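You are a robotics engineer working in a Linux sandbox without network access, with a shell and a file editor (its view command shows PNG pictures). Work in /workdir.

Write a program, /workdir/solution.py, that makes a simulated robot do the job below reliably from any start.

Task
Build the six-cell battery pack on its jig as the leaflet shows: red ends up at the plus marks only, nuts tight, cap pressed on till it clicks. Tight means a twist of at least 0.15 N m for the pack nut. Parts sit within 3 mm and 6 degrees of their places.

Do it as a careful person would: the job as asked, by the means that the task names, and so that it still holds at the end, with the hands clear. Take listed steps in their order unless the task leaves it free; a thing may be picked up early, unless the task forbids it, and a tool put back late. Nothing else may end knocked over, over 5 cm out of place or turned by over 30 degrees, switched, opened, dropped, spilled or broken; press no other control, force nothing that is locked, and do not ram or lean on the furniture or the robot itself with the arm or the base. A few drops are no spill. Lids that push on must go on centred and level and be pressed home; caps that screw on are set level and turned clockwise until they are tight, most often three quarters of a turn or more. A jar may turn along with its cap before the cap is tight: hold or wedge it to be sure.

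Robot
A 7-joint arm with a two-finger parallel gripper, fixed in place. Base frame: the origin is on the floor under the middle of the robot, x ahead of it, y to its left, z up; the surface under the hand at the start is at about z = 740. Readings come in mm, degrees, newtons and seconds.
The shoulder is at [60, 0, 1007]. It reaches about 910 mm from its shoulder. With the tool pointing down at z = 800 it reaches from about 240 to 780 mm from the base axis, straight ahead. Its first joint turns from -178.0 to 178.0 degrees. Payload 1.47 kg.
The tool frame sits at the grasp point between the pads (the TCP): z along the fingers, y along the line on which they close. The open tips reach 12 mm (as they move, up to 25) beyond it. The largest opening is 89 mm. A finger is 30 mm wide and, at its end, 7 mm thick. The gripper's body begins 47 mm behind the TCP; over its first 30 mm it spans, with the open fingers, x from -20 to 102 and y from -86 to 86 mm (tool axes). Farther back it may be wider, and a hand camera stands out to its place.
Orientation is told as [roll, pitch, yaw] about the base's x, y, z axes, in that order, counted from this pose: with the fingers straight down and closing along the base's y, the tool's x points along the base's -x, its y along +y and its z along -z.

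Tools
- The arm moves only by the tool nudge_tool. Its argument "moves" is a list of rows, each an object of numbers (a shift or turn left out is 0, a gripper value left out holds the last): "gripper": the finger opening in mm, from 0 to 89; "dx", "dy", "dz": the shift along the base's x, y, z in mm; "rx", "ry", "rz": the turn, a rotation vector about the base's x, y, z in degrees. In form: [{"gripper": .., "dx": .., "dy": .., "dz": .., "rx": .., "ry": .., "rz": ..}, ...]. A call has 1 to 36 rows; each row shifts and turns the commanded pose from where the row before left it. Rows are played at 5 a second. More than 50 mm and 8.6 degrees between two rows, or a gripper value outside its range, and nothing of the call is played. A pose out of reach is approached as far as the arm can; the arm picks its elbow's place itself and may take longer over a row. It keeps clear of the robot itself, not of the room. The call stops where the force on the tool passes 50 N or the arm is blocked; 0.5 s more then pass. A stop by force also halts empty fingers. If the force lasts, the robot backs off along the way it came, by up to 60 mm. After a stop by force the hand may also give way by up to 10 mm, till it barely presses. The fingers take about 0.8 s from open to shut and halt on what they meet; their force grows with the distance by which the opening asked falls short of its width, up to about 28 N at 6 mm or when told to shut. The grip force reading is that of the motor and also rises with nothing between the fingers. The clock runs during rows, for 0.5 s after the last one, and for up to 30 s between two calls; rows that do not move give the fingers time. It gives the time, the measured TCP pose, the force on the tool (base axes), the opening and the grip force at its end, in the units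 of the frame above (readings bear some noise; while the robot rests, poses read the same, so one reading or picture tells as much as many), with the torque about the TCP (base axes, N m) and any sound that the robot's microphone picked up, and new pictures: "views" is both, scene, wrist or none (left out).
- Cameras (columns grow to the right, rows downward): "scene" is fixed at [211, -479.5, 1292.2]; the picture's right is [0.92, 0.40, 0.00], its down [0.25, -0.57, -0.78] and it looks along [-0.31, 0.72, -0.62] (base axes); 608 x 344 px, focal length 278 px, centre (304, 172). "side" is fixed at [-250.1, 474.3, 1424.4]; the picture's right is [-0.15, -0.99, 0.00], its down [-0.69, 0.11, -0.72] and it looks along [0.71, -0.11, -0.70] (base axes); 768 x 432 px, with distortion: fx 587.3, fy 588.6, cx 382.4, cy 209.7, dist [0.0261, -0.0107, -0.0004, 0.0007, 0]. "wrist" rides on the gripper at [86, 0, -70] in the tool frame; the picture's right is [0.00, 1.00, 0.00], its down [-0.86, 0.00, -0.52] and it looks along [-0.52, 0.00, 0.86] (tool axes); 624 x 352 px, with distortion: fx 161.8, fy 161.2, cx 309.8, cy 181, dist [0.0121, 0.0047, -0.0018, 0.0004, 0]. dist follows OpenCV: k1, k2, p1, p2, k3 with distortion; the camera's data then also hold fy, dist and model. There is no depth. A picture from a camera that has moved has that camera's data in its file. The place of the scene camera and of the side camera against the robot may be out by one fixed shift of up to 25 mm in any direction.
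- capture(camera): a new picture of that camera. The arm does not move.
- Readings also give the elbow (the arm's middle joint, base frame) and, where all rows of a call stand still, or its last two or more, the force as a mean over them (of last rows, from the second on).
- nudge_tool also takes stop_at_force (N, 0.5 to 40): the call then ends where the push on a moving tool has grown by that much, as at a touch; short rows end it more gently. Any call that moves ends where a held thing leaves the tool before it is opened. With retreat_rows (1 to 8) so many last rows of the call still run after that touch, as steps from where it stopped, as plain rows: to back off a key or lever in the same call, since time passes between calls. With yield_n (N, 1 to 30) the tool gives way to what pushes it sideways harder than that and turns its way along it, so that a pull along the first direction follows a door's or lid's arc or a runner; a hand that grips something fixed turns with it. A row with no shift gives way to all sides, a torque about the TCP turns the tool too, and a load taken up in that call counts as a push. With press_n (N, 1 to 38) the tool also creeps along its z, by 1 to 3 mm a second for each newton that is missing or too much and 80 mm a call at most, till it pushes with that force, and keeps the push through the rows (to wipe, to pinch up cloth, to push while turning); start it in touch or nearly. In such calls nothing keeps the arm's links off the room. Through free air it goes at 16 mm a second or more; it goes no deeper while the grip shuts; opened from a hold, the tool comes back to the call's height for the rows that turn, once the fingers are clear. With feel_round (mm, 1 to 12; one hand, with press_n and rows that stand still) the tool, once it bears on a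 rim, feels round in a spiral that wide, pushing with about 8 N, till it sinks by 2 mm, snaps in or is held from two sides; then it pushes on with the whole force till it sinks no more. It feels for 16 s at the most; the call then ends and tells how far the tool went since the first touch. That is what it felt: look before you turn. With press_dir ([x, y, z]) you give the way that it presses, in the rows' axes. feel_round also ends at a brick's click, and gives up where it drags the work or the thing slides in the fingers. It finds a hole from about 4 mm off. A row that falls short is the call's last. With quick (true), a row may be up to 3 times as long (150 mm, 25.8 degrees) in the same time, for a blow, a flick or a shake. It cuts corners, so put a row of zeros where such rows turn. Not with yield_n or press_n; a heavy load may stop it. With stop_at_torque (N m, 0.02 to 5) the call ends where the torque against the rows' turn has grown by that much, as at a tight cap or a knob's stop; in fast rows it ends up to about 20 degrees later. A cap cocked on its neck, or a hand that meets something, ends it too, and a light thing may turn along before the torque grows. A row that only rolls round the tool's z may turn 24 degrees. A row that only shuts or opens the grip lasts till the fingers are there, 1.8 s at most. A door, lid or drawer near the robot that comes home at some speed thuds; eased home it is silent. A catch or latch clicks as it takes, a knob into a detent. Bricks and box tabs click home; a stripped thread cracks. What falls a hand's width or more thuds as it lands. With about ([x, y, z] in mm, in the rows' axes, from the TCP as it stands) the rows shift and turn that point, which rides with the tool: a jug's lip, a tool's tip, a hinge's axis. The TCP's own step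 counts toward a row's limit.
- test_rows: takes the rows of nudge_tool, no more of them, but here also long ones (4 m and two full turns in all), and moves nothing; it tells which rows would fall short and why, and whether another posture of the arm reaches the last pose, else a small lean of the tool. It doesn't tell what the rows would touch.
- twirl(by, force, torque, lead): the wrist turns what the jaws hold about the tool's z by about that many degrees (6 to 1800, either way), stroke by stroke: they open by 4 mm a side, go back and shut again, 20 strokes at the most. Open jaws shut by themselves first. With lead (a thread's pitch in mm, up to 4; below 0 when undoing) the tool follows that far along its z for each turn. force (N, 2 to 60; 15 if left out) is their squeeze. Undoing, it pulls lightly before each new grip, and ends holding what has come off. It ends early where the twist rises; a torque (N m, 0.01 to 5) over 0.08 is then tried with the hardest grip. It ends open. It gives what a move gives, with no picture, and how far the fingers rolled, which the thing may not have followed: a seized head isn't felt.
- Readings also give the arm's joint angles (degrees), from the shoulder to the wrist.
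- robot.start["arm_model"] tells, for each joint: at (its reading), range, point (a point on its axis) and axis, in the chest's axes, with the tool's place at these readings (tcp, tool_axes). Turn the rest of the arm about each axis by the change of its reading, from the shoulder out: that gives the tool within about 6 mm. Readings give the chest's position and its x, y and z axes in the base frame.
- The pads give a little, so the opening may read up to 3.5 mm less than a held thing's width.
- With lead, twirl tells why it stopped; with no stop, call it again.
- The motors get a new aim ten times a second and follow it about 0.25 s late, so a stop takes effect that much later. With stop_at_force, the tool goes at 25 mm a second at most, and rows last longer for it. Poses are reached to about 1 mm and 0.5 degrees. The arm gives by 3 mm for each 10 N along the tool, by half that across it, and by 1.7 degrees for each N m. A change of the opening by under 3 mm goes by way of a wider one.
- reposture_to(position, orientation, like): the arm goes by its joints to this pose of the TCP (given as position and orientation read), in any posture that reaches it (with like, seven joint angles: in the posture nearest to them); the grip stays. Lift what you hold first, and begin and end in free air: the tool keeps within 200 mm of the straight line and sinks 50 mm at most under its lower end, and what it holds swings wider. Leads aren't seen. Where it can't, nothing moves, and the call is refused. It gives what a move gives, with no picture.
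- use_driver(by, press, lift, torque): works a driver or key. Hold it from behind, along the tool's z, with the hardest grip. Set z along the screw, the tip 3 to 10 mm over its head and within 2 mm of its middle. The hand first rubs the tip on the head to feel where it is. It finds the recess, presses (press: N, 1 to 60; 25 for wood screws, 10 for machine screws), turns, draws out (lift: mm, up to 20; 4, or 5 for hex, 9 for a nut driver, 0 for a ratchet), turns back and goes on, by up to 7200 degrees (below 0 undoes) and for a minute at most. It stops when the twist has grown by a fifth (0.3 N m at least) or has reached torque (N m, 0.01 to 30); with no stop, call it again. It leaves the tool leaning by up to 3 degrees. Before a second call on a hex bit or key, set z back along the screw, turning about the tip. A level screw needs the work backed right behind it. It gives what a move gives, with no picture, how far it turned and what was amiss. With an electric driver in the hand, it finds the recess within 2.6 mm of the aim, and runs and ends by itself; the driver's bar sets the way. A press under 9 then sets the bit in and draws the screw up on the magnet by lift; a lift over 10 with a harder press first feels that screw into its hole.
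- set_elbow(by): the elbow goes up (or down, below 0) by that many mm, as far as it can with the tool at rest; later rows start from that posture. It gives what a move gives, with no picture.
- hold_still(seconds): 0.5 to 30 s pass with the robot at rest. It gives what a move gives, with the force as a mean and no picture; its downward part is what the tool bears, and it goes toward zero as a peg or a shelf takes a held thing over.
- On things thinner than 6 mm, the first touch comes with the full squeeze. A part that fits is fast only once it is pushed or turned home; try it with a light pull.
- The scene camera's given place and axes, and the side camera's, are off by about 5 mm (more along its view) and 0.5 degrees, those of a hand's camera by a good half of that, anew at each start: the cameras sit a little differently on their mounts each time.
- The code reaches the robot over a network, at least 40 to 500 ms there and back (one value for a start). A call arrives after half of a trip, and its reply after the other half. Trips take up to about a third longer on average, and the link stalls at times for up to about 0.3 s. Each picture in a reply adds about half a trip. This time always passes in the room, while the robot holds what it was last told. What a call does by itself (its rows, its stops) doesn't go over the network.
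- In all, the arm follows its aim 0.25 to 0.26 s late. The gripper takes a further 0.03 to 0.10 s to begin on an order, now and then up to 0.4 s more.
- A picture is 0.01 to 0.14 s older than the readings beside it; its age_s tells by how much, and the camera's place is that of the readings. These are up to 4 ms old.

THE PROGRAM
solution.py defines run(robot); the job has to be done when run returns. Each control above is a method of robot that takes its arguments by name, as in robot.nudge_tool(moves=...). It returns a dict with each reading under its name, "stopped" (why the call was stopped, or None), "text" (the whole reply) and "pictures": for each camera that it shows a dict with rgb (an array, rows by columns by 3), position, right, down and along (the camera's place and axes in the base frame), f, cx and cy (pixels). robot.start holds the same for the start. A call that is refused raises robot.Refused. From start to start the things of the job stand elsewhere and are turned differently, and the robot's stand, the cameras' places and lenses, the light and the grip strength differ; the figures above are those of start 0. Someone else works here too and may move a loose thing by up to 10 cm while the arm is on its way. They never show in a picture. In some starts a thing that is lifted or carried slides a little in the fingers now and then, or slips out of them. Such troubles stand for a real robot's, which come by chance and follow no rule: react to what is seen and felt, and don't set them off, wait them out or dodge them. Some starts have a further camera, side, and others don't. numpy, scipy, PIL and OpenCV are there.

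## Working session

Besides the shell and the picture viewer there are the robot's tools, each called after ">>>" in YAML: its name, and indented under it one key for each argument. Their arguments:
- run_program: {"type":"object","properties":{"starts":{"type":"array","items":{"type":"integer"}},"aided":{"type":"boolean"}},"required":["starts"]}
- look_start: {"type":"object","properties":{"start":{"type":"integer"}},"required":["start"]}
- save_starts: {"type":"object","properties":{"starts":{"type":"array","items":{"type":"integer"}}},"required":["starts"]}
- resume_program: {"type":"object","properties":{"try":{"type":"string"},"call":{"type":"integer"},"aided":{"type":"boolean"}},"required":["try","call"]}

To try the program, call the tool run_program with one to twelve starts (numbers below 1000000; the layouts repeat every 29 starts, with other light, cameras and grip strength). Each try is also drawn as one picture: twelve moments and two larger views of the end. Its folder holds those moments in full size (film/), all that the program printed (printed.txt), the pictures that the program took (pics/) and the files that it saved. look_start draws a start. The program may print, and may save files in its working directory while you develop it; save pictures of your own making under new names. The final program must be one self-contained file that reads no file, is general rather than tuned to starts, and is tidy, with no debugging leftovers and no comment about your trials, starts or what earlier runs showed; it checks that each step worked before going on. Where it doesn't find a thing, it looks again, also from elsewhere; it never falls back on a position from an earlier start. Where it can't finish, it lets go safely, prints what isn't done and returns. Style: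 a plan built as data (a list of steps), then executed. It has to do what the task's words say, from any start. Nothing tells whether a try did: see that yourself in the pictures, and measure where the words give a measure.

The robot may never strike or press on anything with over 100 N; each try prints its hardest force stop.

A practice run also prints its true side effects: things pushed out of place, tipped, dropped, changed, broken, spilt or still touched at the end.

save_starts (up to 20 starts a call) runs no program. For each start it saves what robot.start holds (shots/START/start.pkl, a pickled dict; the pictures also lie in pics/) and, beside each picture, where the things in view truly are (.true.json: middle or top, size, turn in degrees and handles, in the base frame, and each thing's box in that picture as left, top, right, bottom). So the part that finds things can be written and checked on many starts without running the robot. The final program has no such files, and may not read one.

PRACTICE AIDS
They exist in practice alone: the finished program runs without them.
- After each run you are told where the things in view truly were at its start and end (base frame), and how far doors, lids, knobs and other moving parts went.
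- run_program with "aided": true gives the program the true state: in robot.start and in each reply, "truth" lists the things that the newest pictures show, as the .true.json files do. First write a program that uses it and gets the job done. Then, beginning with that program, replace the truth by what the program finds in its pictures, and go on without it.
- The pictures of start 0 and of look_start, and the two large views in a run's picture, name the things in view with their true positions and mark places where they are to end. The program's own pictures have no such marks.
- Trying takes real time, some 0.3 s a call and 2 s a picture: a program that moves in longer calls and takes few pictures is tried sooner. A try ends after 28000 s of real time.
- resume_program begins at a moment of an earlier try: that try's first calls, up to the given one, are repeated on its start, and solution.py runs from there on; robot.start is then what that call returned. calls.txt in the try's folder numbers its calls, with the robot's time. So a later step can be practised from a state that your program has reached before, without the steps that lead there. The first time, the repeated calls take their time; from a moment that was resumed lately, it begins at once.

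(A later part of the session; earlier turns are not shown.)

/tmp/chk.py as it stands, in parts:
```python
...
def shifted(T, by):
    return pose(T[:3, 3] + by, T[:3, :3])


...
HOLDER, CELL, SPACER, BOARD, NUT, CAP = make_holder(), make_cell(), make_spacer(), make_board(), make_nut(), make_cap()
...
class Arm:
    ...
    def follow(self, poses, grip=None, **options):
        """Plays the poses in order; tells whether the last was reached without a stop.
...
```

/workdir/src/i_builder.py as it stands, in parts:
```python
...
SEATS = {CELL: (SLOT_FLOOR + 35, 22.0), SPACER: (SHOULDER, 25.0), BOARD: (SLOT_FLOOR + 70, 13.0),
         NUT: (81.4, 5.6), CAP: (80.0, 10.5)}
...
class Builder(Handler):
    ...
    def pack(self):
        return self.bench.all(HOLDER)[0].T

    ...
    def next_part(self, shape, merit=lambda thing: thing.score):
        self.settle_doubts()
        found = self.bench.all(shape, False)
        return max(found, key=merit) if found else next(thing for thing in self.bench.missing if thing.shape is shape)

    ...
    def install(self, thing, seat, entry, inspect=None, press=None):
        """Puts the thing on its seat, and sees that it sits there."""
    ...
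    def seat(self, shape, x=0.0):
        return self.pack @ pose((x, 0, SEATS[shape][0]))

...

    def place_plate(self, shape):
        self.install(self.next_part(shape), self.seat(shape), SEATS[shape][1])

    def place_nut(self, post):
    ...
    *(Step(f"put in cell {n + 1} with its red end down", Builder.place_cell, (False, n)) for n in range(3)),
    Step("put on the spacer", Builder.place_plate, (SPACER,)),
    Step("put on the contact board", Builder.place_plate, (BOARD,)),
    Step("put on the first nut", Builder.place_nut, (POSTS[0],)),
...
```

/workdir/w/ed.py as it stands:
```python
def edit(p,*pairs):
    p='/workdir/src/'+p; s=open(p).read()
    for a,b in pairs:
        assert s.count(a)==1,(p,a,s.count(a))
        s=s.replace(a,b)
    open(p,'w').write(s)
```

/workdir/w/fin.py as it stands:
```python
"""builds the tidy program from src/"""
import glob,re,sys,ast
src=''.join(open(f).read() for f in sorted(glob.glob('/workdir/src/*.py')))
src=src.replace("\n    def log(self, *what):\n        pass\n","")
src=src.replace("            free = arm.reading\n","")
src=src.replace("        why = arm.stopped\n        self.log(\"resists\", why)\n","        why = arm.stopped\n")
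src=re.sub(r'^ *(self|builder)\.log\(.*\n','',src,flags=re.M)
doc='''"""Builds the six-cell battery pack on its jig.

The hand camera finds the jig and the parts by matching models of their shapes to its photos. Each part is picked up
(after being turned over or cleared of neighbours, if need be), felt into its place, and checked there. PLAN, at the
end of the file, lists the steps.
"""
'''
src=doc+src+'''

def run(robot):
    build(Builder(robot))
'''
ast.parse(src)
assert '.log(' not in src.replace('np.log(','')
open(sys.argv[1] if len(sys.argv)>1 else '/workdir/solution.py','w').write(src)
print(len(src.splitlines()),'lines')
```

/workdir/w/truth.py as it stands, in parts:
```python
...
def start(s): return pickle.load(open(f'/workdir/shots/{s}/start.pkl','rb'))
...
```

View /workdir/w/pol.png

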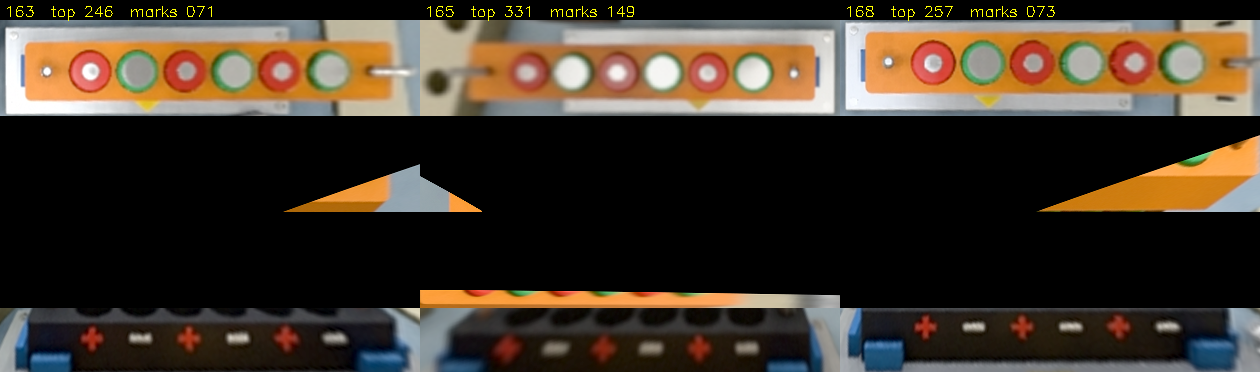

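```bash
cd /workdir; cp solution.py w/final_043.py; cat > solution.py <<'E'
def run(robot):
    print(robot.start["text"][:1500])
    r = robot.capture(camera="wrist")
    for t in r.get("truth") or []:
        if any(k in str(t) for k in ("nut", "contact board", "spacer", "holder", "cap")):
            print(str(t)[:330])
E
sed -n 335,400p runs/043_start165/calls.txt | tr '\n' ';'
```

```text
335 719.7 s capture;336 721.5 s nudge_tool;337 723.3 s nudge_tool;338 724.9 s nudge_tool;339 725.9 s nudge_tool;340 787.3 s twirl;341 788.3 s nudge_tool;342 789.3 s nudge_tool;343 836.4 s twirl;344 838.7 s nudge_tool;345 842.1 s nudge_tool;346 842.4 s capture;347 847.4 s nudge_tool;348 847.7 s capture;349 852.2 s nudge_tool;350 852.5 s capture;351 857.4 s nudge_tool;352 857.7 s capture;353 859.7 s nudge_tool;354 861.1 s nudge_tool;355 862.9 s nudge_tool;356 864.9 s nudge_tool;357 866.9 s nudge_tool;358 871.3 s nudge_tool;359 871.6 s capture;360 872.8 s nudge_tool;361 874.3 s nudge_tool;362 875.7 s nudge_tool;363 877.8 s nudge_tool;364 878.0 s capture;365 879.7 s nudge_tool;366 882.0 s nudge_tool;367 882.3 s capture;368 884.3 s nudge_tool;369 886.2 s nudge_tool;370 887.8 s nudge_tool;371 888.8 s nudge_tool;372 949.7 s twirl;373 950.7 s nudge_tool;374 951.7 s nudge_tool;375 1006.2 s twirl;376 1008.6 s nudge_tool;377 1010.0 s nudge_tool;378 1011.6 s nudge_tool;379 1011.9 s capture;380 1017.0 s nudge_tool;381 1017.3 s capture;382 1023.0 s nudge_tool;383 1024.9 s nudge_tool;384 1026.4 s nudge_tool;385 1027.4 s nudge_tool;386 1073.4 s twirl;387 1075.8 s nudge_tool;388 1077.1 s nudge_tool;389 1078.7 s nudge_tool;390 1079.0 s capture;391 1084.0 s nudge_tool;392 1084.3 s capture;393 1089.0 s nudge_tool;394 1090.8 s nudge_tool;395 1092.4 s nudge_tool;396 1093.4 s nudge_tool;397 1104.6 s twirl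;398 1107.0 s nudge_tool;399 1108.4 s nudge_tool;400 1110.0 s nudge_tool;
```

>>> resume_program:
  try: "043_start165"
  call: 375
  aided: true

```text
start 165: the program ran to its end; ended at 1007 s after 1 calls; force stops 0; side effects: none; picture: runs/044_start165/film.png
truly, at the start (base frame, mm): cell holder middle [581.0, 468.0, 783.0], turned -59.0 degrees; battery cell middle [301.0, 520.0, 780.0], turned -62.0 degrees; battery cell middle [326.0, 474.0, 780.0], turned -62.0 degrees; battery cell middle [357.0, 585.0, 775.0], turned -89.0 degrees; battery cell middle [372.0, 499.0, 780.0], turned -62.0 degrees; battery cell middle [500.0, 611.0, 775.0], turned -116.0 degrees; battery cell middle [417.0, 524.0, 780.0], turned -62.0 degrees; cell spacer middle [462.0, 278.0, 760.0], turned -51.0 degrees; contact board middle [322.0, 367.0, 757.0], turned 124.0 degrees; pack nut middle [736.0, 235.0, 746.0], turned -34.0 degrees; pack nut middle [512.0, 396.0, 754.0], turned -97.0 degrees; connector cap middle [508.0, 121.0, 748.0], turned 168.0 degrees; black plug middle [230.0, 598.0, 747.0], turned -45.0 degrees; cell stand middle [359.0, 522.0, 750.0], turned -62.0 degrees; yellow plug middle [208.0, 647.0, 747.0], turned -45.0 degrees
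truly, at the end (base frame, mm): cell holder middle [520.0, 364.0, 791.0], turned -45.0 degrees; battery cell middle [562.0, 321.0, 787.0], turned -116.0 degrees; battery cell middle [477.0, 406.0, 787.0], turned 176.0 degrees; battery cell middle [545.0, 338.0, 787.0], turned -45.0 degrees; battery cell middle [529.0, 355.0, 787.0], turned -124.0 degrees; battery cell middle [511.0, 372.0, 787.0], turned 169.0 degrees; battery cell middle [494.0, 389.0, 787.0], turned 140.0 degrees; cell spacer middle [520.0, 364.0, 815.0], turned -45.0 degrees; contact board middle [520.0, 364.0, 831.0], turned -45.0 degrees; pack nut middle [462.0, 422.0, 832.0], turned 107.0 degrees; pack nut middle [578.0, 306.0, 832.0], turned 28.0 degrees; connector cap middle [508.0, 121.0, 748.0], turned 168.0 degrees; nut board middle [631.0, 218.0, 747.0], turned -45.0 degrees; pack parts board middle [437.0, 259.0, 747.0], turned -51.0 degrees; battery pack leaflet middle [777.0, 507.0, 873.0], turned -43.0 degrees; yellow propeller middle [769.0, 107.0, 750.0], turned -47.0 degrees
time_s: 1006.2
position: [577.2, 305.6, 855.7]
orientation: [0.0, -0.6, -152.3]
force: [1.2, 0.3, 0.3]
mean force: [-0.09, 0.12, 0.18]
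wrist_torque: [0.03, -0.01, 0.01]
gripper_width: 36.5
grasp_force: 0.1
joint angles: [22.9, 32.2, 9.5, 91.7, -6.0, 57.2, 6.5]
elbow: [239.8, 89.8, 1225.0]
chest position: [0.1, -0.1, 1007.1]
chest axes: [[1.0, 0.0, 0.0], [0.0, 1.0, 0.0], [0.0, 0.0, 1.0]]
fingers rolled: 589.0
strokes: 6
stopped: the twist at the wrist rose to the torque asked for
{'name': 'cell holder', 'centre': [520.0, 364.0, 791.0], 'size': [186.0, 30.0, 87.0], 'yaw': -45.0, 'tilt': 0, 'foot_top_z': [748.0, 835.0]}
{'name': 'cell spacer', 'centre': [520.0, 364.0, 815.0], 'size': [186.0, 30.0, 10.0], 'yaw': -45.0, 'tilt': 0, 'foot_top_z': [810.0, 820.0]}
{'name': 'contact board', 'centre': [520.0, 364.0, 831.0], 'size': [186.0, 30.0, 17.0], 'yaw': -45.0, 'tilt': 0, 'foot_top_z': [823.0, 840.0]}
{'name': 'pack nut', 'centre': [462.0, 422.0, 832.0], 'size': [23.0, 23.0, 13.0], 'yaw': 107.0, 'tilt': 0, 'foot_top_z': [826.0, 839.0]}
{'name': 'pack nut', 'centre': [578.0, 306.0, 832.0], 'size': [23.0, 23.0, 13.0], 'yaw': 28.0, 'tilt': 0, 'foot_top_z': [826.0, 839.0]}
{'name': 'connector cap', 'centre': [508.0, 121.0, 748.0], 'size': [22.0, 14.0, 16.0], 'yaw': 168.0, 'tilt': 0, 'foot_top_z': [740.0, 756.0]}
{'name': 'nut board', 'centre': [631.0, 218.0, 747.0], 'size': [56.0, 170.0, 15.0], 'yaw': -45.0, 'tilt': 0, 'foot_top_z': [740.0, 755.0]}
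```

>>> resume_program:
  try: "043_start165"
  call: 386
  aided: true

```text
start 165: the program ran to its end; ended at 1074 s after 1 calls; force stops 0; side effects: none; picture: runs/045_start165/film.png
truly, at the start (base frame, mm): cell holder middle [581.0, 468.0, 783.0], turned -59.0 degrees; battery cell middle [301.0, 520.0, 780.0], turned -62.0 degrees; battery cell middle [326.0, 474.0, 780.0], turned -62.0 degrees; battery cell middle [357.0, 585.0, 775.0], turned -89.0 degrees; battery cell middle [372.0, 499.0, 780.0], turned -62.0 degrees; battery cell middle [500.0, 611.0, 775.0], turned -116.0 degrees; battery cell middle [417.0, 524.0, 780.0], turned -62.0 degrees; cell spacer middle [462.0, 278.0, 760.0], turned -51.0 degrees; contact board middle [322.0, 367.0, 757.0], turned 124.0 degrees; pack nut middle [736.0, 235.0, 746.0], turned -34.0 degrees; pack nut middle [512.0, 396.0, 754.0], turned -97.0 degrees; connector cap middle [508.0, 121.0, 748.0], turned 168.0 degrees; black plug middle [230.0, 598.0, 747.0], turned -45.0 degrees; cell stand middle [359.0, 522.0, 750.0], turned -62.0 degrees; yellow plug middle [208.0, 647.0, 747.0], turned -45.0 degrees
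truly, at the end (base frame, mm): cell holder middle [520.0, 364.0, 791.0], turned -45.0 degrees; battery cell middle [562.0, 321.0, 787.0], turned -116.0 degrees; battery cell middle [477.0, 406.0, 787.0], turned 176.0 degrees; battery cell middle [545.0, 338.0, 787.0], turned -46.0 degrees; battery cell middle [529.0, 355.0, 787.0], turned -124.0 degrees; battery cell middle [512.0, 372.0, 787.0], turned 169.0 degrees; battery cell middle [494.0, 389.0, 787.0], turned 140.0 degrees; cell spacer middle [520.0, 364.0, 815.0], turned -45.0 degrees; contact board middle [520.0, 364.0, 831.0], turned -45.0 degrees; pack nut middle [462.0, 422.0, 831.0], turned -133.0 degrees; pack nut middle [578.0, 306.0, 832.0], turned 30.0 degrees; connector cap middle [508.0, 121.0, 748.0], turned 168.0 degrees; cell stand middle [359.0, 522.0, 750.0], turned -62.0 degrees; pack parts board middle [437.0, 259.0, 747.0], turned -51.0 degrees; nut board middle [631.0, 218.0, 747.0], turned -45.0 degrees; black plug middle [230.0, 598.0, 747.0], turned -45.0 degrees
time_s: 1073.4
position: [461.6, 422.0, 853.6]
orientation: [0.6, 0.3, -135.4]
force: [1.2, 0.3, 0.3]
mean force: [-0.03, 0.08, 0.19]
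wrist_torque: [0.03, -0.01, 0.01]
gripper_width: 35.7
grasp_force: 0.1
joint angles: [44.1, 28.0, 3.0, 98.4, -2.4, 53.4, 3.5]
elbow: [188.8, 133.8, 1239.0]
chest position: [0.1, -0.1, 1007.1]
chest axes: [[1.0, 0.0, 0.0], [0.0, 1.0, 0.0], [0.0, 0.0, 1.0]]
fingers rolled: 578.0
strokes: 6
stopped: the twist at the wrist rose to the torque asked for
{'name': 'cell holder', 'centre': [520.0, 364.0, 791.0], 'size': [186.0, 30.0, 87.0], 'yaw': -45.0, 'tilt': 0, 'foot_top_z': [748.0, 835.0]}
{'name': 'cell spacer', 'centre': [520.0, 364.0, 815.0], 'size': [186.0, 30.0, 10.0], 'yaw': -45.0, 'tilt': 0, 'foot_top_z': [810.0, 820.0]}
{'name': 'contact board', 'centre': [520.0, 364.0, 831.0], 'size': [186.0, 30.0, 17.0], 'yaw': -45.0, 'tilt': 1, 'foot_top_z': [821.0, 840.0]}
{'name': 'pack nut', 'centre': [462.0, 422.0, 831.0], 'size': [23.0, 23.0, 13.0], 'yaw': -133.0, 'tilt': 0, 'foot_top_z': [824.0, 837.0]}
{'name': 'pack nut', 'centre': [578.0, 306.0, 832.0], 'size': [23.0, 23.0, 13.0], 'yaw': 30.0, 'tilt': 0, 'foot_top_z': [826.0, 839.0]}
{'name': 'connector cap', 'centre': [508.0, 121.0, 748.0], 'size': [22.0, 14.0, 16.0], 'yaw': 168.0, 'tilt': 0, 'foot_top_z': [740.0, 756.0]}
{'name': 'nut board', 'centre': [631.0, 218.0, 747.0], 'size': [56.0, 170.0, 15.0], 'yaw': -45.0, 'tilt': 0, 'foot_top_z': [740.0, 755.0]}
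```

>>> resume_program:
  try: "043_start165"
  call: 397
  aided: true

```text
start 165: the program ran to its end; ended at 1105 s after 1 calls; force stops 0; side effects: none; picture: runs/046_start165/film.png
truly, at the start (base frame, mm): cell holder middle [581.0, 468.0, 783.0], turned -59.0 degrees; battery cell middle [301.0, 520.0, 780.0], turned -62.0 degrees; battery cell middle [326.0, 474.0, 780.0], turned -62.0 degrees; battery cell middle [357.0, 585.0, 775.0], turned -89.0 degrees; battery cell middle [372.0, 499.0, 780.0], turned -62.0 degrees; battery cell middle [500.0, 611.0, 775.0], turned -116.0 degrees; battery cell middle [417.0, 524.0, 780.0], turned -62.0 degrees; cell spacer middle [462.0, 278.0, 760.0], turned -51.0 degrees; contact board middle [322.0, 367.0, 757.0], turned 124.0 degrees; pack nut middle [736.0, 235.0, 746.0], turned -34.0 degrees; pack nut middle [512.0, 396.0, 754.0], turned -97.0 degrees; connector cap middle [508.0, 121.0, 748.0], turned 168.0 degrees; black plug middle [230.0, 598.0, 747.0], turned -45.0 degrees; cell stand middle [359.0, 522.0, 750.0], turned -62.0 degrees; yellow plug middle [208.0, 647.0, 747.0], turned -45.0 degrees
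truly, at the end (base frame, mm): cell holder middle [520.0, 364.0, 791.0], turned -45.0 degrees; battery cell middle [562.0, 321.0, 787.0], turned -117.0 degrees; battery cell middle [477.0, 407.0, 787.0], turned 176.0 degrees; battery cell middle [545.0, 338.0, 787.0], turned -46.0 degrees; battery cell middle [529.0, 355.0, 787.0], turned -124.0 degrees; battery cell middle [512.0, 372.0, 787.0], turned 169.0 degrees; battery cell middle [494.0, 389.0, 787.0], turned 140.0 degrees; cell spacer middle [520.0, 364.0, 815.0], turned -45.0 degrees; contact board middle [520.0, 364.0, 831.0], turned -45.0 degrees; pack nut middle [462.0, 422.0, 831.0], turned -133.0 degrees; pack nut middle [578.0, 306.0, 832.0], turned 30.0 degrees; connector cap middle [508.0, 121.0, 748.0], turned 168.0 degrees; nut board middle [631.0, 218.0, 747.0], turned -45.0 degrees; pack parts board middle [437.0, 259.0, 747.0], turned -51.0 degrees; battery pack leaflet middle [777.0, 507.0, 873.0], turned -43.0 degrees; yellow propeller middle [769.0, 107.0, 750.0], turned -47.0 degrees
time_s: 1104.6
position: [576.6, 305.3, 855.0]
orientation: [-0.1, 0.0, -152.8]
force: [1.2, 0.3, 0.3]
mean force: [-0.08, 0.02, 0.2]
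wrist_torque: [0.03, -0.01, 0.01]
gripper_width: 35.7
grasp_force: 0.1
joint angles: [32.1, 31.3, -1.9, 92.8, 1.3, 55.8, 2.5]
elbow: [226.8, 106.8, 1228.0]
chest position: [0.1, -0.1, 1007.1]
chest axes: [[1.0, 0.0, 0.0], [0.0, 1.0, 0.0], [0.0, 0.0, 1.0]]
fingers rolled: 2.0
strokes: 2
stopped: the twist at the wrist rose to the torque asked for
{'name': 'cell holder', 'centre': [520.0, 364.0, 791.0], 'size': [186.0, 30.0, 87.0], 'yaw': -45.0, 'tilt': 0, 'foot_top_z': [748.0, 835.0]}
{'name': 'cell spacer', 'centre': [520.0, 364.0, 815.0], 'size': [186.0, 30.0, 10.0], 'yaw': -45.0, 'tilt': 0, 'foot_top_z': [810.0, 820.0]}
{'name': 'contact board', 'centre': [520.0, 364.0, 831.0], 'size': [186.0, 30.0, 17.0], 'yaw': -45.0, 'tilt': 1, 'foot_top_z': [821.0, 840.0]}
{'name': 'pack nut', 'centre': [462.0, 422.0, 831.0], 'size': [23.0, 23.0, 13.0], 'yaw': -133.0, 'tilt': 0, 'foot_top_z': [824.0, 837.0]}
{'name': 'pack nut', 'centre': [578.0, 306.0, 832.0], 'size': [23.0, 23.0, 13.0], 'yaw': 30.0, 'tilt': 0, 'foot_top_z': [826.0, 839.0]}
{'name': 'connector cap', 'centre': [508.0, 121.0, 748.0], 'size': [22.0, 14.0, 16.0], 'yaw': 168.0, 'tilt': 0, 'foot_top_z': [740.0, 756.0]}
{'name': 'nut board', 'centre': [631.0, 218.0, 747.0], 'size': [56.0, 170.0, 15.0], 'yaw': -45.0, 'tilt': 0, 'foot_top_z': [740.0, 755.0]}
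```

```bash
cd /workdir; cp solution.py w/probe.py; cp w/final_043.py solution.py; wc -l solution.py; cmp solution.py runs/043_start165/solution.py && echo restored; ls runs/043_start165/pics | grep wrist.png | tail -32 | tr '\n' ' '; sed -n 296,340p runs/043_start165/calls.txt | tr '\n' ';'
```

```text
2328 solution.py
restored
335_wrist.png 337_wrist.png 345_wrist.png 354_wrist.png 356_wrist.png 359_wrist.png 362_wrist.png 364_wrist.png 371_wrist.png 376_wrist.png 380_wrist.png 393_wrist.png 395_wrist.png 397_wrist.png 399_wrist.png 406_wrist.png 411_wrist.png 415_wrist.png 429_wrist.png 431_wrist.png 441_wrist.png 443_wrist.png 452_wrist.png 454_wrist.png 456_wrist.png 458_wrist.png 461_wrist.png 463_wrist.png 465_wrist.png 467_wrist.png 474_wrist.png 482_wrist.png 296 642.0 s nudge_tool;297 643.3 s nudge_tool;298 644.9 s nudge_tool;299 647.0 s nudge_tool;300 648.7 s nudge_tool;301 655.0 s nudge_tool;302 655.2 s capture;303 656.6 s nudge_tool;304 658.2 s nudge_tool;305 659.7 s nudge_tool;306 661.3 s nudge_tool;307 663.9 s nudge_tool;308 665.9 s nudge_tool;309 667.3 s nudge_tool;310 669.6 s nudge_tool;311 669.9 s capture;312 674.0 s nudge_tool;313 674.3 s capture;314 679.4 s nudge_tool;315 679.7 s capture;316 687.9 s nudge_tool;317 688.9 s nudge_tool;318 689.2 s capture;319 694.6 s nudge_tool;320 694.9 s capture;321 696.9 s nudge_tool;322 698.5 s nudge_tool;323 700.3 s nudge_tool;324 702.2 s nudge_tool;325 704.2 s nudge_tool;326 708.0 s nudge_tool;327 708.4 s capture;328 709.7 s nudge_tool;329 711.4 s nudge_tool;330 712.9 s nudge_tool;331 715.0 s nudge_tool;332 715.3 s capture;333 717.0 s nudge_tool;334 719.5 s nudge_tool;335 719.7 s capture;336 721.5 s nudge_tool;337 723.3 s nudge_tool;338 724.9 s nudge_tool;339 725.9 s nudge_tool;340 787.3 s twirl;
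```

```bash
cd /workdir/runs/043_start165/pics; python3 - <<'E'
import cv2,numpy as np
ns=['331','345','354','356','359','362','364','415','441']
ims=[]
for n in ns:
    im=cv2.imread(f'{n}_wrist.png'); im=cv2.resize(im[:260,100:524],None,fx=1.1,fy=1.1,interpolation=cv2.INTER_CUBIC); cv2.putText(im,n,(5,20),0,.7,(0,255,255),2); ims.append(im)
cv2.imwrite('/workdir/w/a.png',np.vstack([np.hstack(ims[i:i+3]) for i in (0,3,6)]))
E
cd /workdir; cat > solution.py <<'E'
def run(robot):
    print(robot.start["text"][:300], robot.start["stopped"])
    r = robot.capture(camera="wrist")
    for t in r.get("truth") or []:
        if any(k in t["name"] for k in ("pack nut", "contact board", "spacer", "holder", "battery cell")):
            print(t["name"], t["centre"], t["tilt"], t["foot_top_z"])
E
```

```text
(no output)
```

View /workdir/w/a.png

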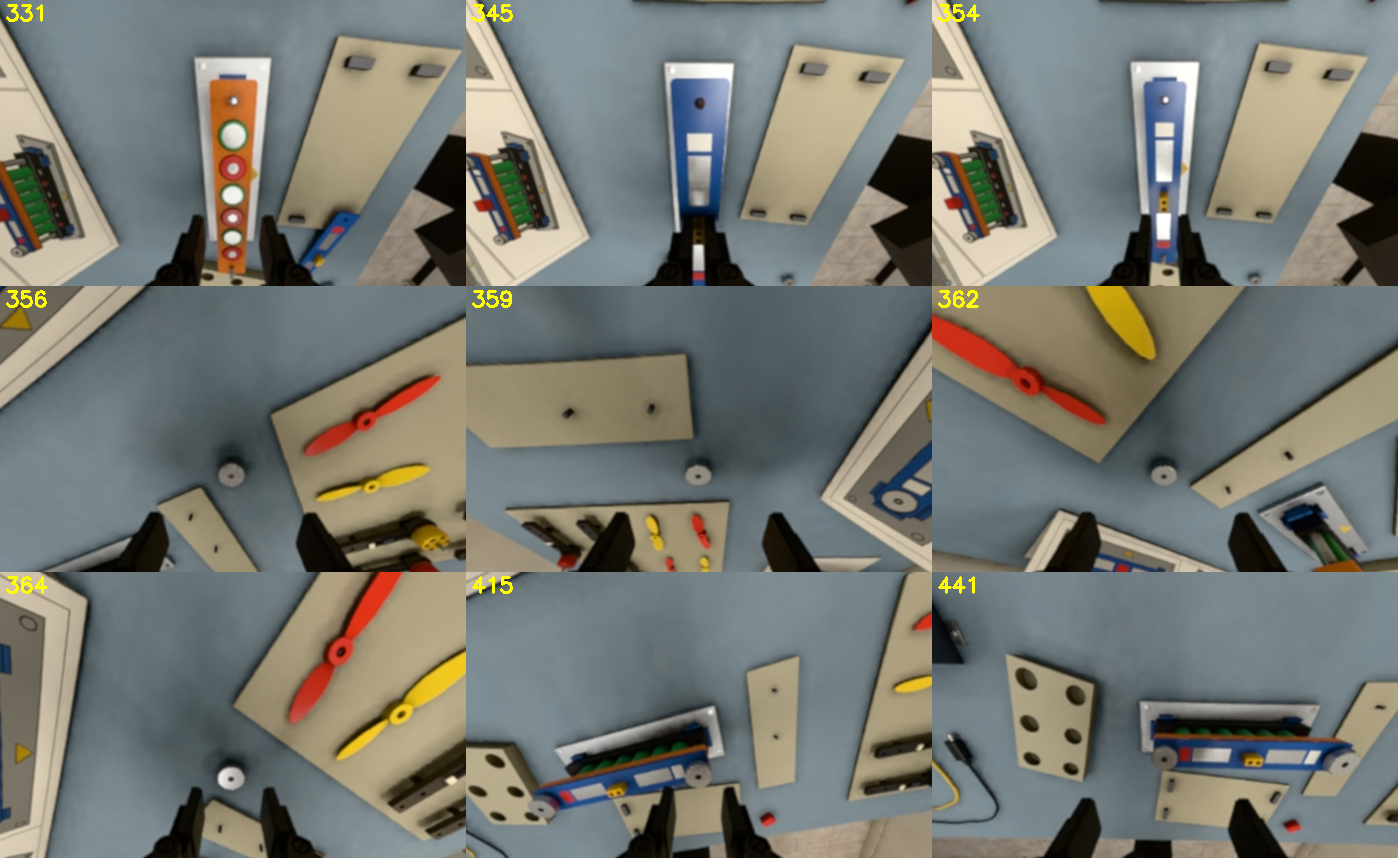

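>>> resume_program:
  try: "043_start165"
  call: 311
  aided: true

```text
start 165: the program ran to its end; ended at 671 s after 1 calls; force stops 0; side effects: none; picture: runs/047_start165/film.png
truly, at the start (base frame, mm): cell holder middle [581.0, 468.0, 783.0], turned -59.0 degrees; battery cell middle [301.0, 520.0, 780.0], turned -62.0 degrees; battery cell middle [326.0, 474.0, 780.0], turned -62.0 degrees; battery cell middle [357.0, 585.0, 775.0], turned -89.0 degrees; battery cell middle [372.0, 499.0, 780.0], turned -62.0 degrees; battery cell middle [500.0, 611.0, 775.0], turned -116.0 degrees; battery cell middle [417.0, 524.0, 780.0], turned -62.0 degrees; cell spacer middle [462.0, 278.0, 760.0], turned -51.0 degrees; contact board middle [322.0, 367.0, 757.0], turned 124.0 degrees; pack nut middle [736.0, 235.0, 746.0], turned -34.0 degrees; pack nut middle [512.0, 396.0, 754.0], turned -97.0 degrees; connector cap middle [508.0, 121.0, 748.0], turned 168.0 degrees; black plug middle [230.0, 598.0, 747.0], turned -45.0 degrees; cell stand middle [359.0, 522.0, 750.0], turned -62.0 degrees; yellow plug middle [208.0, 647.0, 747.0], turned -45.0 degrees
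truly, at the end (base frame, mm): cell holder middle [520.0, 364.0, 791.0], turned -45.0 degrees; battery cell middle [562.0, 321.0, 787.0], turned -116.0 degrees; battery cell middle [477.0, 406.0, 787.0], turned 176.0 degrees; battery cell middle [545.0, 338.0, 787.0], turned -45.0 degrees; battery cell middle [529.0, 355.0, 787.0], turned -124.0 degrees; battery cell middle [512.0, 372.0, 787.0], turned 169.0 degrees; battery cell middle [494.0, 389.0, 787.0], turned 140.0 degrees; cell spacer middle [520.0, 364.0, 815.0], turned -45.0 degrees; contact board middle [520.0, 364.0, 831.0], turned -45.0 degrees; pack nut middle [736.0, 235.0, 746.0], turned -34.0 degrees; pack nut middle [223.0, 400.0, 746.0], turned -64.0 degrees; connector cap middle [508.0, 121.0, 748.0], turned 168.0 degrees; pack parts board middle [437.0, 259.0, 747.0], turned -51.0 degrees; nut board middle [631.0, 218.0, 747.0], turned -45.0 degrees; cell stand middle [359.0, 522.0, 750.0], turned -62.0 degrees; battery pack leaflet middle [777.0, 507.0, 873.0], turned -43.0 degrees
taken None
cell holder [520.0, 364.0, 791.0] 0 [748.0, 835.0]
battery cell [562.0, 321.0, 787.0] 180 [752.0, 822.0]
battery cell [477.0, 406.0, 787.0] 0 [752.0, 822.0]
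battery cell [545.0, 338.0, 787.0] 0 [752.0, 822.0]
battery cell [529.0, 355.0, 787.0] 180 [752.0, 822.0]
battery cell [512.0, 372.0, 787.0] 0 [752.0, 822.0]
battery cell [494.0, 389.0, 787.0] 180 [752.0, 822.0]
cell spacer [520.0, 364.0, 815.0] 0 [810.0, 820.0]
contact board [520.0, 364.0, 831.0] 0 [822.0, 840.0]
pack nut [736.0, 235.0, 746.0] 0 [740.0, 753.0]
pack nut [223.0, 400.0, 746.0] 0 [740.0, 753.0]
```

>>> resume_program:
  try: "043_start165"
  call: 344
  aided: true

```text
start 165: the program ran to its end; ended at 839 s after 1 calls; force stops 0; side effects: none; picture: runs/048_start165/film.png
truly, at the start (base frame, mm): cell holder middle [581.0, 468.0, 783.0], turned -59.0 degrees; battery cell middle [301.0, 520.0, 780.0], turned -62.0 degrees; battery cell middle [326.0, 474.0, 780.0], turned -62.0 degrees; battery cell middle [357.0, 585.0, 775.0], turned -89.0 degrees; battery cell middle [372.0, 499.0, 780.0], turned -62.0 degrees; battery cell middle [500.0, 611.0, 775.0], turned -116.0 degrees; battery cell middle [417.0, 524.0, 780.0], turned -62.0 degrees; cell spacer middle [462.0, 278.0, 760.0], turned -51.0 degrees; contact board middle [322.0, 367.0, 757.0], turned 124.0 degrees; pack nut middle [736.0, 235.0, 746.0], turned -34.0 degrees; pack nut middle [512.0, 396.0, 754.0], turned -97.0 degrees; connector cap middle [508.0, 121.0, 748.0], turned 168.0 degrees; black plug middle [230.0, 598.0, 747.0], turned -45.0 degrees; cell stand middle [359.0, 522.0, 750.0], turned -62.0 degrees; yellow plug middle [208.0, 647.0, 747.0], turned -45.0 degrees
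truly, at the end (base frame, mm): cell holder middle [520.0, 364.0, 791.0], turned -45.0 degrees; battery cell middle [562.0, 321.0, 787.0], turned -116.0 degrees; battery cell middle [477.0, 406.0, 787.0], turned 176.0 degrees; battery cell middle [545.0, 338.0, 787.0], turned -45.0 degrees; battery cell middle [528.0, 355.0, 787.0], turned -124.0 degrees; battery cell middle [511.0, 372.0, 787.0], turned 169.0 degrees; battery cell middle [494.0, 389.0, 787.0], turned 140.0 degrees; cell spacer middle [520.0, 364.0, 815.0], turned -45.0 degrees; contact board middle [520.0, 364.0, 831.0], turned -45.0 degrees; pack nut middle [462.0, 422.0, 832.0], turned 107.0 degrees; pack nut middle [223.0, 400.0, 746.0], turned -64.0 degrees; connector cap middle [508.0, 121.0, 748.0], turned 168.0 degrees; cell stand middle [359.0, 522.0, 750.0], turned -62.0 degrees; pack parts board middle [437.0, 259.0, 747.0], turned -51.0 degrees; nut board middle [631.0, 218.0, 747.0], turned -45.0 degrees; black plug middle [230.0, 598.0, 747.0], turned -45.0 degrees
time_s: 838.7
position: [462.0, 421.8, 894.9]
orientation: [0.3, 0.3, 135.0]
force: [1.2, 0.3, 0.3]
wrist_torque: [-0.01, 0.01, 0.03]
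gripper_width: 35.9
grasp_force: 0.0
joint angles: [56.8, 26.0, -12.4, 94.9, 5.8, 60.1, 87.7]
elbow: [165.5, 141.0, 1249.7]
joints allow a turn about the tool's z of: None
cell holder [520.0, 364.0, 791.0] 0 [748.0, 835.0]
battery cell [562.0, 321.0, 787.0] 180 [752.0, 822.0]
battery cell [477.0, 406.0, 787.0] 0 [752.0, 822.0]
battery cell [545.0, 338.0, 787.0] 0 [752.0, 822.0]
battery cell [528.0, 355.0, 787.0] 180 [752.0, 822.0]
battery cell [511.0, 372.0, 787.0] 0 [752.0, 822.0]
battery cell [494.0, 389.0, 787.0] 180 [752.0, 822.0]
cell spacer [520.0, 364.0, 815.0] 0 [810.0, 820.0]
contact board [520.0, 364.0, 831.0] 0 [822.0, 840.0]
pack nut [462.0, 422.0, 832.0] 0 [826.0, 839.0]
pack nut [223.0, 400.0, 746.0] 0 [740.0, 753.0]
```

```bash
cd /workdir; cp solution.py w/probe.py; cp w/final_043.py solution.py
```

```text
(no output)
```

```bash
cd /workdir; cat > solution.py <<'E'
import numpy as np
def show(robot, tag, r):
    c = robot.capture(camera="wrist")
    b = [t for t in c.get("truth") or [] if t["name"] == "contact board"]
    print(tag, r["position"], r["force"], r["wrist_torque"], r["gripper_width"], r["stopped"], [(t["centre"], t["tilt"], t["foot_top_z"]) for t in b])
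def run(robot):
    show(robot, "start", robot.start)
    show(robot, "rest", robot.nudge_tool(moves=[{"dz": 0}] * 3))
    ex, ey = np.array([.707, -.707]), np.array([.707, .707])
    for tag, v in (("y", ey * .8), ("x", ex * .8), ("y2", ey * 1.6), ("x2", ex * 1.6)):
        rows = [{"dx": float(k * v[0]), "dy": float(k * v[1])} for k in (1, 0, -1, -1, 0, 1, 0)]
        show(robot, tag, robot.nudge_tool(moves=rows))
    show(robot, "yaw", robot.nudge_tool(moves=[{"rz": k} for k in (1, 0, -1, -1, 0, 1, 0)]))
    show(robot, "open", robot.nudge_tool(moves=[{"gripper": 18}] * 3))
E
```

```text
(no output)
```

>>> resume_program:
  try: "043_start165"
  call: 308
  aided: true

```text
start 165: the program ran to its end; ended at 683 s after 15 calls; force stops 0; side effects: none; picture: runs/049_start165/film.png
truly, at the start (base frame, mm): cell holder middle [581.0, 468.0, 783.0], turned -59.0 degrees; battery cell middle [301.0, 520.0, 780.0], turned -62.0 degrees; battery cell middle [326.0, 474.0, 780.0], turned -62.0 degrees; battery cell middle [357.0, 585.0, 775.0], turned -89.0 degrees; battery cell middle [372.0, 499.0, 780.0], turned -62.0 degrees; battery cell middle [500.0, 611.0, 775.0], turned -116.0 degrees; battery cell middle [417.0, 524.0, 780.0], turned -62.0 degrees; cell spacer middle [462.0, 278.0, 760.0], turned -51.0 degrees; contact board middle [322.0, 367.0, 757.0], turned 124.0 degrees; pack nut middle [736.0, 235.0, 746.0], turned -34.0 degrees; pack nut middle [512.0, 396.0, 754.0], turned -97.0 degrees; connector cap middle [508.0, 121.0, 748.0], turned 168.0 degrees; black plug middle [230.0, 598.0, 747.0], turned -45.0 degrees; cell stand middle [359.0, 522.0, 750.0], turned -62.0 degrees; yellow plug middle [208.0, 647.0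, 747.0], turned -45.0 degrees
truly, at the end (base frame, mm): cell holder middle [520.0, 364.0, 791.0], turned -45.0 degrees; battery cell middle [562.0, 322.0, 787.0], turned -116.0 degrees; battery cell middle [477.0, 406.0, 787.0], turned 176.0 degrees; battery cell middle [545.0, 338.0, 787.0], turned -45.0 degrees; battery cell middle [528.0, 355.0, 787.0], turned -124.0 degrees; battery cell middle [511.0, 372.0, 787.0], turned 169.0 degrees; battery cell middle [494.0, 389.0, 787.0], turned 140.0 degrees; cell spacer middle [520.0, 364.0, 815.0], turned -45.0 degrees; contact board middle [519.0, 364.0, 830.0], turned -45.0 degrees; pack nut middle [736.0, 235.0, 746.0], turned -34.0 degrees; pack nut middle [223.0, 400.0, 746.0], turned -64.0 degrees; connector cap middle [508.0, 121.0, 748.0], turned 168.0 degrees; pack parts board middle [437.0, 259.0, 747.0], turned -51.0 degrees; nut board middle [631.0, 218.0, 747.0], turned -45.0 degrees; cell stand middle [359.0, 522.0, 750.0], turned -62.0 degrees; battery pack leaflet middle [777.0, 507.0, 873.0], turned -43.0 degrees
start [520.0, 364.3, 855.8] [0.9, 0.4, 0.6] [-0.04, -0.03, 0.02] 8.3 stopped in row 6: the force on the tool changed by as much as was asked; the commanded pose now lies on the row's line, as far along as the tool got [([520.0, 364.0, 831.0], 1, [822.0, 840.0])]
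rest [520.0, 364.2, 855.8] [-0.4, 0.0, 0.5] [-0.02, -0.02, 0.0] 8.3 None [([520.0, 364.0, 831.0], 1, [822.0, 840.0])]
y [519.6, 364.0, 855.8] [2.1, -1.5, 0.1] [-0.02, -0.03, 0.03] 8.3 None [([520.0, 364.0, 831.0], 1, [822.0, 840.0])]
x [519.7, 364.5, 855.8] [0.2, 0.1, 0.4] [-0.07, -0.05, -0.02] 8.3 None [([520.0, 365.0, 831.0], 1, [822.0, 840.0])]
y2 [519.5, 364.3, 855.7] [-0.1, -0.6, 0.1] [0.02, -0.01, 0.02] 8.3 None [([519.0, 364.0, 831.0], 1, [822.0, 840.0])]
x2 [519.5, 364.3, 855.8] [1.3, -0.6, 0.2] [-0.08, -0.01, 0.01] 8.3 None [([519.0, 364.0, 831.0], 1, [822.0, 840.0])]
yaw [519.5, 364.2, 855.8] [0.2, 0.3, 0.0] [0.0, 0.01, -0.02] 8.3 None [([519.0, 364.0, 831.0], 1, [822.0, 840.0])]
open [519.5, 364.2, 855.8] [0.0, -0.1, -0.3] [0.04, -0.01, 0.0] 18.1 None [([519.0, 364.0, 830.0], 0, [822.0, 839.0])]
```

```bash
cd /workdir; cp solution.py w/probe.py; cp w/final_043.py solution.py
```

```text
(no output)
```

```bash
cd /workdir; cmp solution.py w/final_043.py && echo "real program in place"; cat > w/probe_head.py <<'E'
import numpy as np
def show(robot, tag, r):
    c = robot.capture(camera="wrist")
    b = [t for t in c.get("truth") or [] if t["name"] == "contact board"]
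    print(tag, r["position"], r["force"], r["wrist_torque"], r["gripper_width"], r["stopped"], [(t["centre"], t["tilt"], t["foot_top_z"]) for t in b])
E
cp w/probe_head.py solution.py; cat >> solution.py <<'E'
def run(robot):
    show(robot, "open", robot.nudge_tool(moves=[{"gripper": 18}] * 2))
    show(robot, "up", robot.nudge_tool(moves=[{"dz": 10}] * 4))
E
```

```text
real program in place
```

>>> resume_program:
  try: "043_start165"
  call: 308
  aided: true

```text
start 165: the program ran to its end; ended at 670 s after 4 calls; force stops 0; side effects: none; picture: runs/050_start165/film.png
truly, at the start (base frame, mm): cell holder middle [581.0, 468.0, 783.0], turned -59.0 degrees; battery cell middle [301.0, 520.0, 780.0], turned -62.0 degrees; battery cell middle [326.0, 474.0, 780.0], turned -62.0 degrees; battery cell middle [357.0, 585.0, 775.0], turned -89.0 degrees; battery cell middle [372.0, 499.0, 780.0], turned -62.0 degrees; battery cell middle [500.0, 611.0, 775.0], turned -116.0 degrees; battery cell middle [417.0, 524.0, 780.0], turned -62.0 degrees; cell spacer middle [462.0, 278.0, 760.0], turned -51.0 degrees; contact board middle [322.0, 367.0, 757.0], turned 124.0 degrees; pack nut middle [736.0, 235.0, 746.0], turned -34.0 degrees; pack nut middle [512.0, 396.0, 754.0], turned -97.0 degrees; connector cap middle [508.0, 121.0, 748.0], turned 168.0 degrees; black plug middle [230.0, 598.0, 747.0], turned -45.0 degrees; cell stand middle [359.0, 522.0, 750.0], turned -62.0 degrees; yellow plug middle [208.0, 647.0, 747.0], turned -45.0 degrees
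truly, at the end (base frame, mm): cell holder middle [520.0, 364.0, 791.0], turned -45.0 degrees; battery cell middle [562.0, 321.0, 787.0], turned -116.0 degrees; battery cell middle [477.0, 406.0, 787.0], turned 176.0 degrees; battery cell middle [545.0, 338.0, 787.0], turned -45.0 degrees; battery cell middle [529.0, 355.0, 787.0], turned -124.0 degrees; battery cell middle [512.0, 372.0, 787.0], turned 169.0 degrees; battery cell middle [494.0, 389.0, 787.0], turned 140.0 degrees; cell spacer middle [520.0, 364.0, 815.0], turned -45.0 degrees; contact board middle [520.0, 364.0, 831.0], turned -45.0 degrees; pack nut middle [736.0, 235.0, 746.0], turned -34.0 degrees; pack nut middle [223.0, 400.0, 746.0], turned -64.0 degrees; connector cap middle [508.0, 121.0, 748.0], turned 168.0 degrees; pack parts board middle [437.0, 259.0, 747.0], turned -51.0 degrees; nut board middle [631.0, 218.0, 747.0], turned -45.0 degrees; cell stand middle [359.0, 522.0, 750.0], turned -62.0 degrees; battery pack leaflet middle [777.0, 507.0, 873.0], turned -43.0 degrees
open [520.0, 364.2, 855.8] [-0.4, 1.3, -0.7] [-0.02, 0.0, 0.02] 17.8 None [([520.0, 364.0, 831.0], 0, [822.0, 840.0])]
up [519.8, 363.8, 895.8] [0.1, 0.0, 0.1] [-0.01, 0.0, 0.0] 17.8 None [([520.0, 364.0, 831.0], 0, [822.0, 840.0])]
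```

```bash
cd /workdir; cp w/probe_head.py solution.py; cat >> solution.py <<'E'
def run(robot):
    show(robot, "press", robot.nudge_tool(moves=[{"dz": 0}] * 8, press_n=8, press_dir=[0, 0, -1]))
    show(robot, "open", robot.nudge_tool(moves=[{"gripper": 18}] * 2))
    show(robot, "up", robot.nudge_tool(moves=[{"dz": 10}] * 4))
E
```

```text
(no output)
```

>>> resume_program:
  try: "043_start165"
  call: 308
  aided: true

```text
start 165: the program ran to its end; ended at 673 s after 6 calls; force stops 0; side effects: none; picture: runs/051_start165/film.png
truly, at the start (base frame, mm): cell holder middle [581.0, 468.0, 783.0], turned -59.0 degrees; battery cell middle [301.0, 520.0, 780.0], turned -62.0 degrees; battery cell middle [326.0, 474.0, 780.0], turned -62.0 degrees; battery cell middle [357.0, 585.0, 775.0], turned -89.0 degrees; battery cell middle [372.0, 499.0, 780.0], turned -62.0 degrees; battery cell middle [500.0, 611.0, 775.0], turned -116.0 degrees; battery cell middle [417.0, 524.0, 780.0], turned -62.0 degrees; cell spacer middle [462.0, 278.0, 760.0], turned -51.0 degrees; contact board middle [322.0, 367.0, 757.0], turned 124.0 degrees; pack nut middle [736.0, 235.0, 746.0], turned -34.0 degrees; pack nut middle [512.0, 396.0, 754.0], turned -97.0 degrees; connector cap middle [508.0, 121.0, 748.0], turned 168.0 degrees; black plug middle [230.0, 598.0, 747.0], turned -45.0 degrees; cell stand middle [359.0, 522.0, 750.0], turned -62.0 degrees; yellow plug middle [208.0, 647.0, 747.0], turned -45.0 degrees
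truly, at the end (base frame, mm): cell holder middle [520.0, 364.0, 791.0], turned -45.0 degrees; battery cell middle [562.0, 321.0, 787.0], turned -116.0 degrees; battery cell middle [477.0, 406.0, 787.0], turned 176.0 degrees; battery cell middle [545.0, 338.0, 787.0], turned -45.0 degrees; battery cell middle [529.0, 355.0, 787.0], turned -124.0 degrees; battery cell middle [512.0, 372.0, 787.0], turned 169.0 degrees; battery cell middle [494.0, 389.0, 787.0], turned 140.0 degrees; cell spacer middle [520.0, 364.0, 815.0], turned -45.0 degrees; contact board middle [520.0, 364.0, 831.0], turned -45.0 degrees; pack nut middle [736.0, 235.0, 746.0], turned -34.0 degrees; pack nut middle [223.0, 400.0, 746.0], turned -64.0 degrees; connector cap middle [508.0, 121.0, 748.0], turned 168.0 degrees; pack parts board middle [437.0, 259.0, 747.0], turned -51.0 degrees; nut board middle [631.0, 218.0, 747.0], turned -45.0 degrees; cell stand middle [359.0, 522.0, 750.0], turned -62.0 degrees; battery pack leaflet middle [777.0, 507.0, 873.0], turned -43.0 degrees
press [520.5, 364.8, 855.8] [-2.0, -2.4, 7.8] [-0.13, 0.05, 0.0] 8.3 None [([520.0, 365.0, 831.0], 1, [822.0, 840.0])]
open [520.3, 364.4, 855.7] [0.3, -0.3, 0.0] [0.0, 0.01, -0.01] 18.2 None [([520.0, 364.0, 831.0], 0, [822.0, 840.0])]
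up [519.7, 364.0, 890.4] [-0.4, -0.1, 0.6] [0.03, 0.0, 0.02] 18.2 None [([520.0, 364.0, 831.0], 0, [822.0, 840.0])]
```

```bash
cd /workdir; cp w/final_043.py solution.py
```

```text
(no output)
```

```bash
cd /workdir; cp w/probe_head.py solution.py; cat >> solution.py <<'E'
def run(robot):
    ey = np.array([.707, .707]) * 0.5
    rows = [{"dx": float(k * ey[0]), "dy": float(k * ey[1])} for k in [0] * 3 + [1] * 3 + [-1] * 6 + [1] * 3 + [0]]
    show(robot, "rub", robot.nudge_tool(moves=rows, press_n=5, press_dir=[0, 0, -1]))
    show(robot, "open", robot.nudge_tool(moves=[{"gripper": 18}] * 2))
    show(robot, "up", robot.nudge_tool(moves=[{"dz": 10}] * 4))
E
```

```text
(no output)
```

>>> resume_program:
  try: "043_start165"
  call: 308
  aided: true

```text
start 165: the program ran to its end; ended at 675 s after 6 calls; force stops 0; side effects: none; picture: runs/052_start165/film.png
truly, at the start (base frame, mm): cell holder middle [581.0, 468.0, 783.0], turned -59.0 degrees; battery cell middle [301.0, 520.0, 780.0], turned -62.0 degrees; battery cell middle [326.0, 474.0, 780.0], turned -62.0 degrees; battery cell middle [357.0, 585.0, 775.0], turned -89.0 degrees; battery cell middle [372.0, 499.0, 780.0], turned -62.0 degrees; battery cell middle [500.0, 611.0, 775.0], turned -116.0 degrees; battery cell middle [417.0, 524.0, 780.0], turned -62.0 degrees; cell spacer middle [462.0, 278.0, 760.0], turned -51.0 degrees; contact board middle [322.0, 367.0, 757.0], turned 124.0 degrees; pack nut middle [736.0, 235.0, 746.0], turned -34.0 degrees; pack nut middle [512.0, 396.0, 754.0], turned -97.0 degrees; connector cap middle [508.0, 121.0, 748.0], turned 168.0 degrees; black plug middle [230.0, 598.0, 747.0], turned -45.0 degrees; cell stand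 middle [359.0, 522.0, 750.0], turned -62.0 degrees; yellow plug middle [208.0, 647.0, 747.0], turned -45.0 degrees
truly, at the end (base frame, mm): cell holder middle [520.0, 364.0, 791.0], turned -45.0 degrees; battery cell middle [562.0, 321.0, 787.0], turned -116.0 degrees; battery cell middle [477.0, 406.0, 787.0], turned 176.0 degrees; battery cell middle [545.0, 338.0, 787.0], turned -45.0 degrees; battery cell middle [529.0, 355.0, 787.0], turned -124.0 degrees; battery cell middle [512.0, 372.0, 787.0], turned 169.0 degrees; battery cell middle [494.0, 389.0, 787.0], turned 140.0 degrees; cell spacer middle [520.0, 364.0, 815.0], turned -45.0 degrees; contact board middle [520.0, 364.0, 830.0], turned -45.0 degrees; pack nut middle [736.0, 235.0, 746.0], turned -34.0 degrees; pack nut middle [223.0, 400.0, 746.0], turned -64.0 degrees; connector cap middle [508.0, 121.0, 748.0], turned 168.0 degrees; pack parts board middle [437.0, 259.0, 747.0], turned -51.0 degrees; nut board middle [631.0, 218.0, 747.0], turned -45.0 degrees; cell stand middle [359.0, 522.0, 750.0], turned -62.0 degrees; battery pack leaflet middle [777.0, 507.0, 873.0], turned -43.0 degrees
rub [520.4, 364.4, 855.3] [-2.0, -2.0, 6.7] [0.01, 0.14, -0.01] 8.3 None [([520.0, 365.0, 831.0], 0, [822.0, 839.0])]
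open [520.1, 364.1, 855.3] [1.1, 0.1, 0.0] [0.0, -0.02, 0.01] 18.0 None [([520.0, 364.0, 830.0], 0, [822.0, 839.0])]
up [519.8, 363.8, 892.1] [-0.8, -0.1, 0.1] [0.0, -0.01, -0.02] 18.0 None [([520.0, 364.0, 830.0], 0, [822.0, 839.0])]
```

```bash
cd /workdir; cp w/final_043.py solution.py
```

```text
(no output)
```

```bash
cd /workdir/w; python3 - <<'E'
from ed import edit
edit('i_builder.py',
('''    def place_plate(self, shape):
        self.install(self.next_part(shape), self.seat(shape), SEATS[shape][1])
''','''    def place_spacer(self):
        self.install(self.next_part(SPACER), self.seat(SPACER), SEATS[SPACER][1])

    def rub_down(self):
        """Rubs the held board to and fro under a light press, so that neither end stays hung on its post."""
        arm, strokes = self.arm, np.cumsum(np.repeat((0, 0.5, -0.5, 0.5, 0), (3, 3, 6, 3, 1)))
        arm.follow([shifted(arm.aim, stroke * self.pack[:3, 1]) for stroke in strokes], press_n=5, press_dir=[0, 0, -1])

    def place_board(self):
        self.install(self.next_part(BOARD), self.seat(BOARD), SEATS[BOARD][1], press=self.rub_down)
'''),
('Builder.place_plate, (SPACER,))','Builder.place_spacer, ())'),
('Builder.place_plate, (BOARD,))','Builder.place_board, ())'))
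E
python3 fin.py; python3 lint.py ../solution.py; cp ../solution.py final_053.py; diff final_043.py final_053.py
```

```text
2336 lines
def run
max line 130 0
2182,2183c2182,2191
<     def place_plate(self, shape):
<         self.install(self.next_part(shape), self.seat(shape), SEATS[shape][1])
---
>     def place_spacer(self):
>         self.install(self.next_part(SPACER), self.seat(SPACER), SEATS[SPACER][1])
> 
>     def rub_down(self):
>         """Rubs the held board to and fro under a light press, so that neither end stays hung on its post."""
>         arm, strokes = self.arm, np.cumsum(np.repeat((0, 0.5, -0.5, 0.5, 0), (3, 3, 6, 3, 1)))
>         arm.follow([shifted(arm.aim, stroke * self.pack[:3, 1]) for stroke in strokes], press_n=5, press_dir=[0, 0, -1])
> 
>     def place_board(self):
>         self.install(self.next_part(BOARD), self.seat(BOARD), SEATS[BOARD][1], press=self.rub_down)
2287,2288c2295,2296
<     Step("put on the spacer", Builder.place_plate, (SPACER,)),
<     Step("put on the contact board", Builder.place_plate, (BOARD,)),
---
>     Step("put on the spacer", Builder.place_spacer, ()),
>     Step("put on the contact board", Builder.place_board, ()),
```

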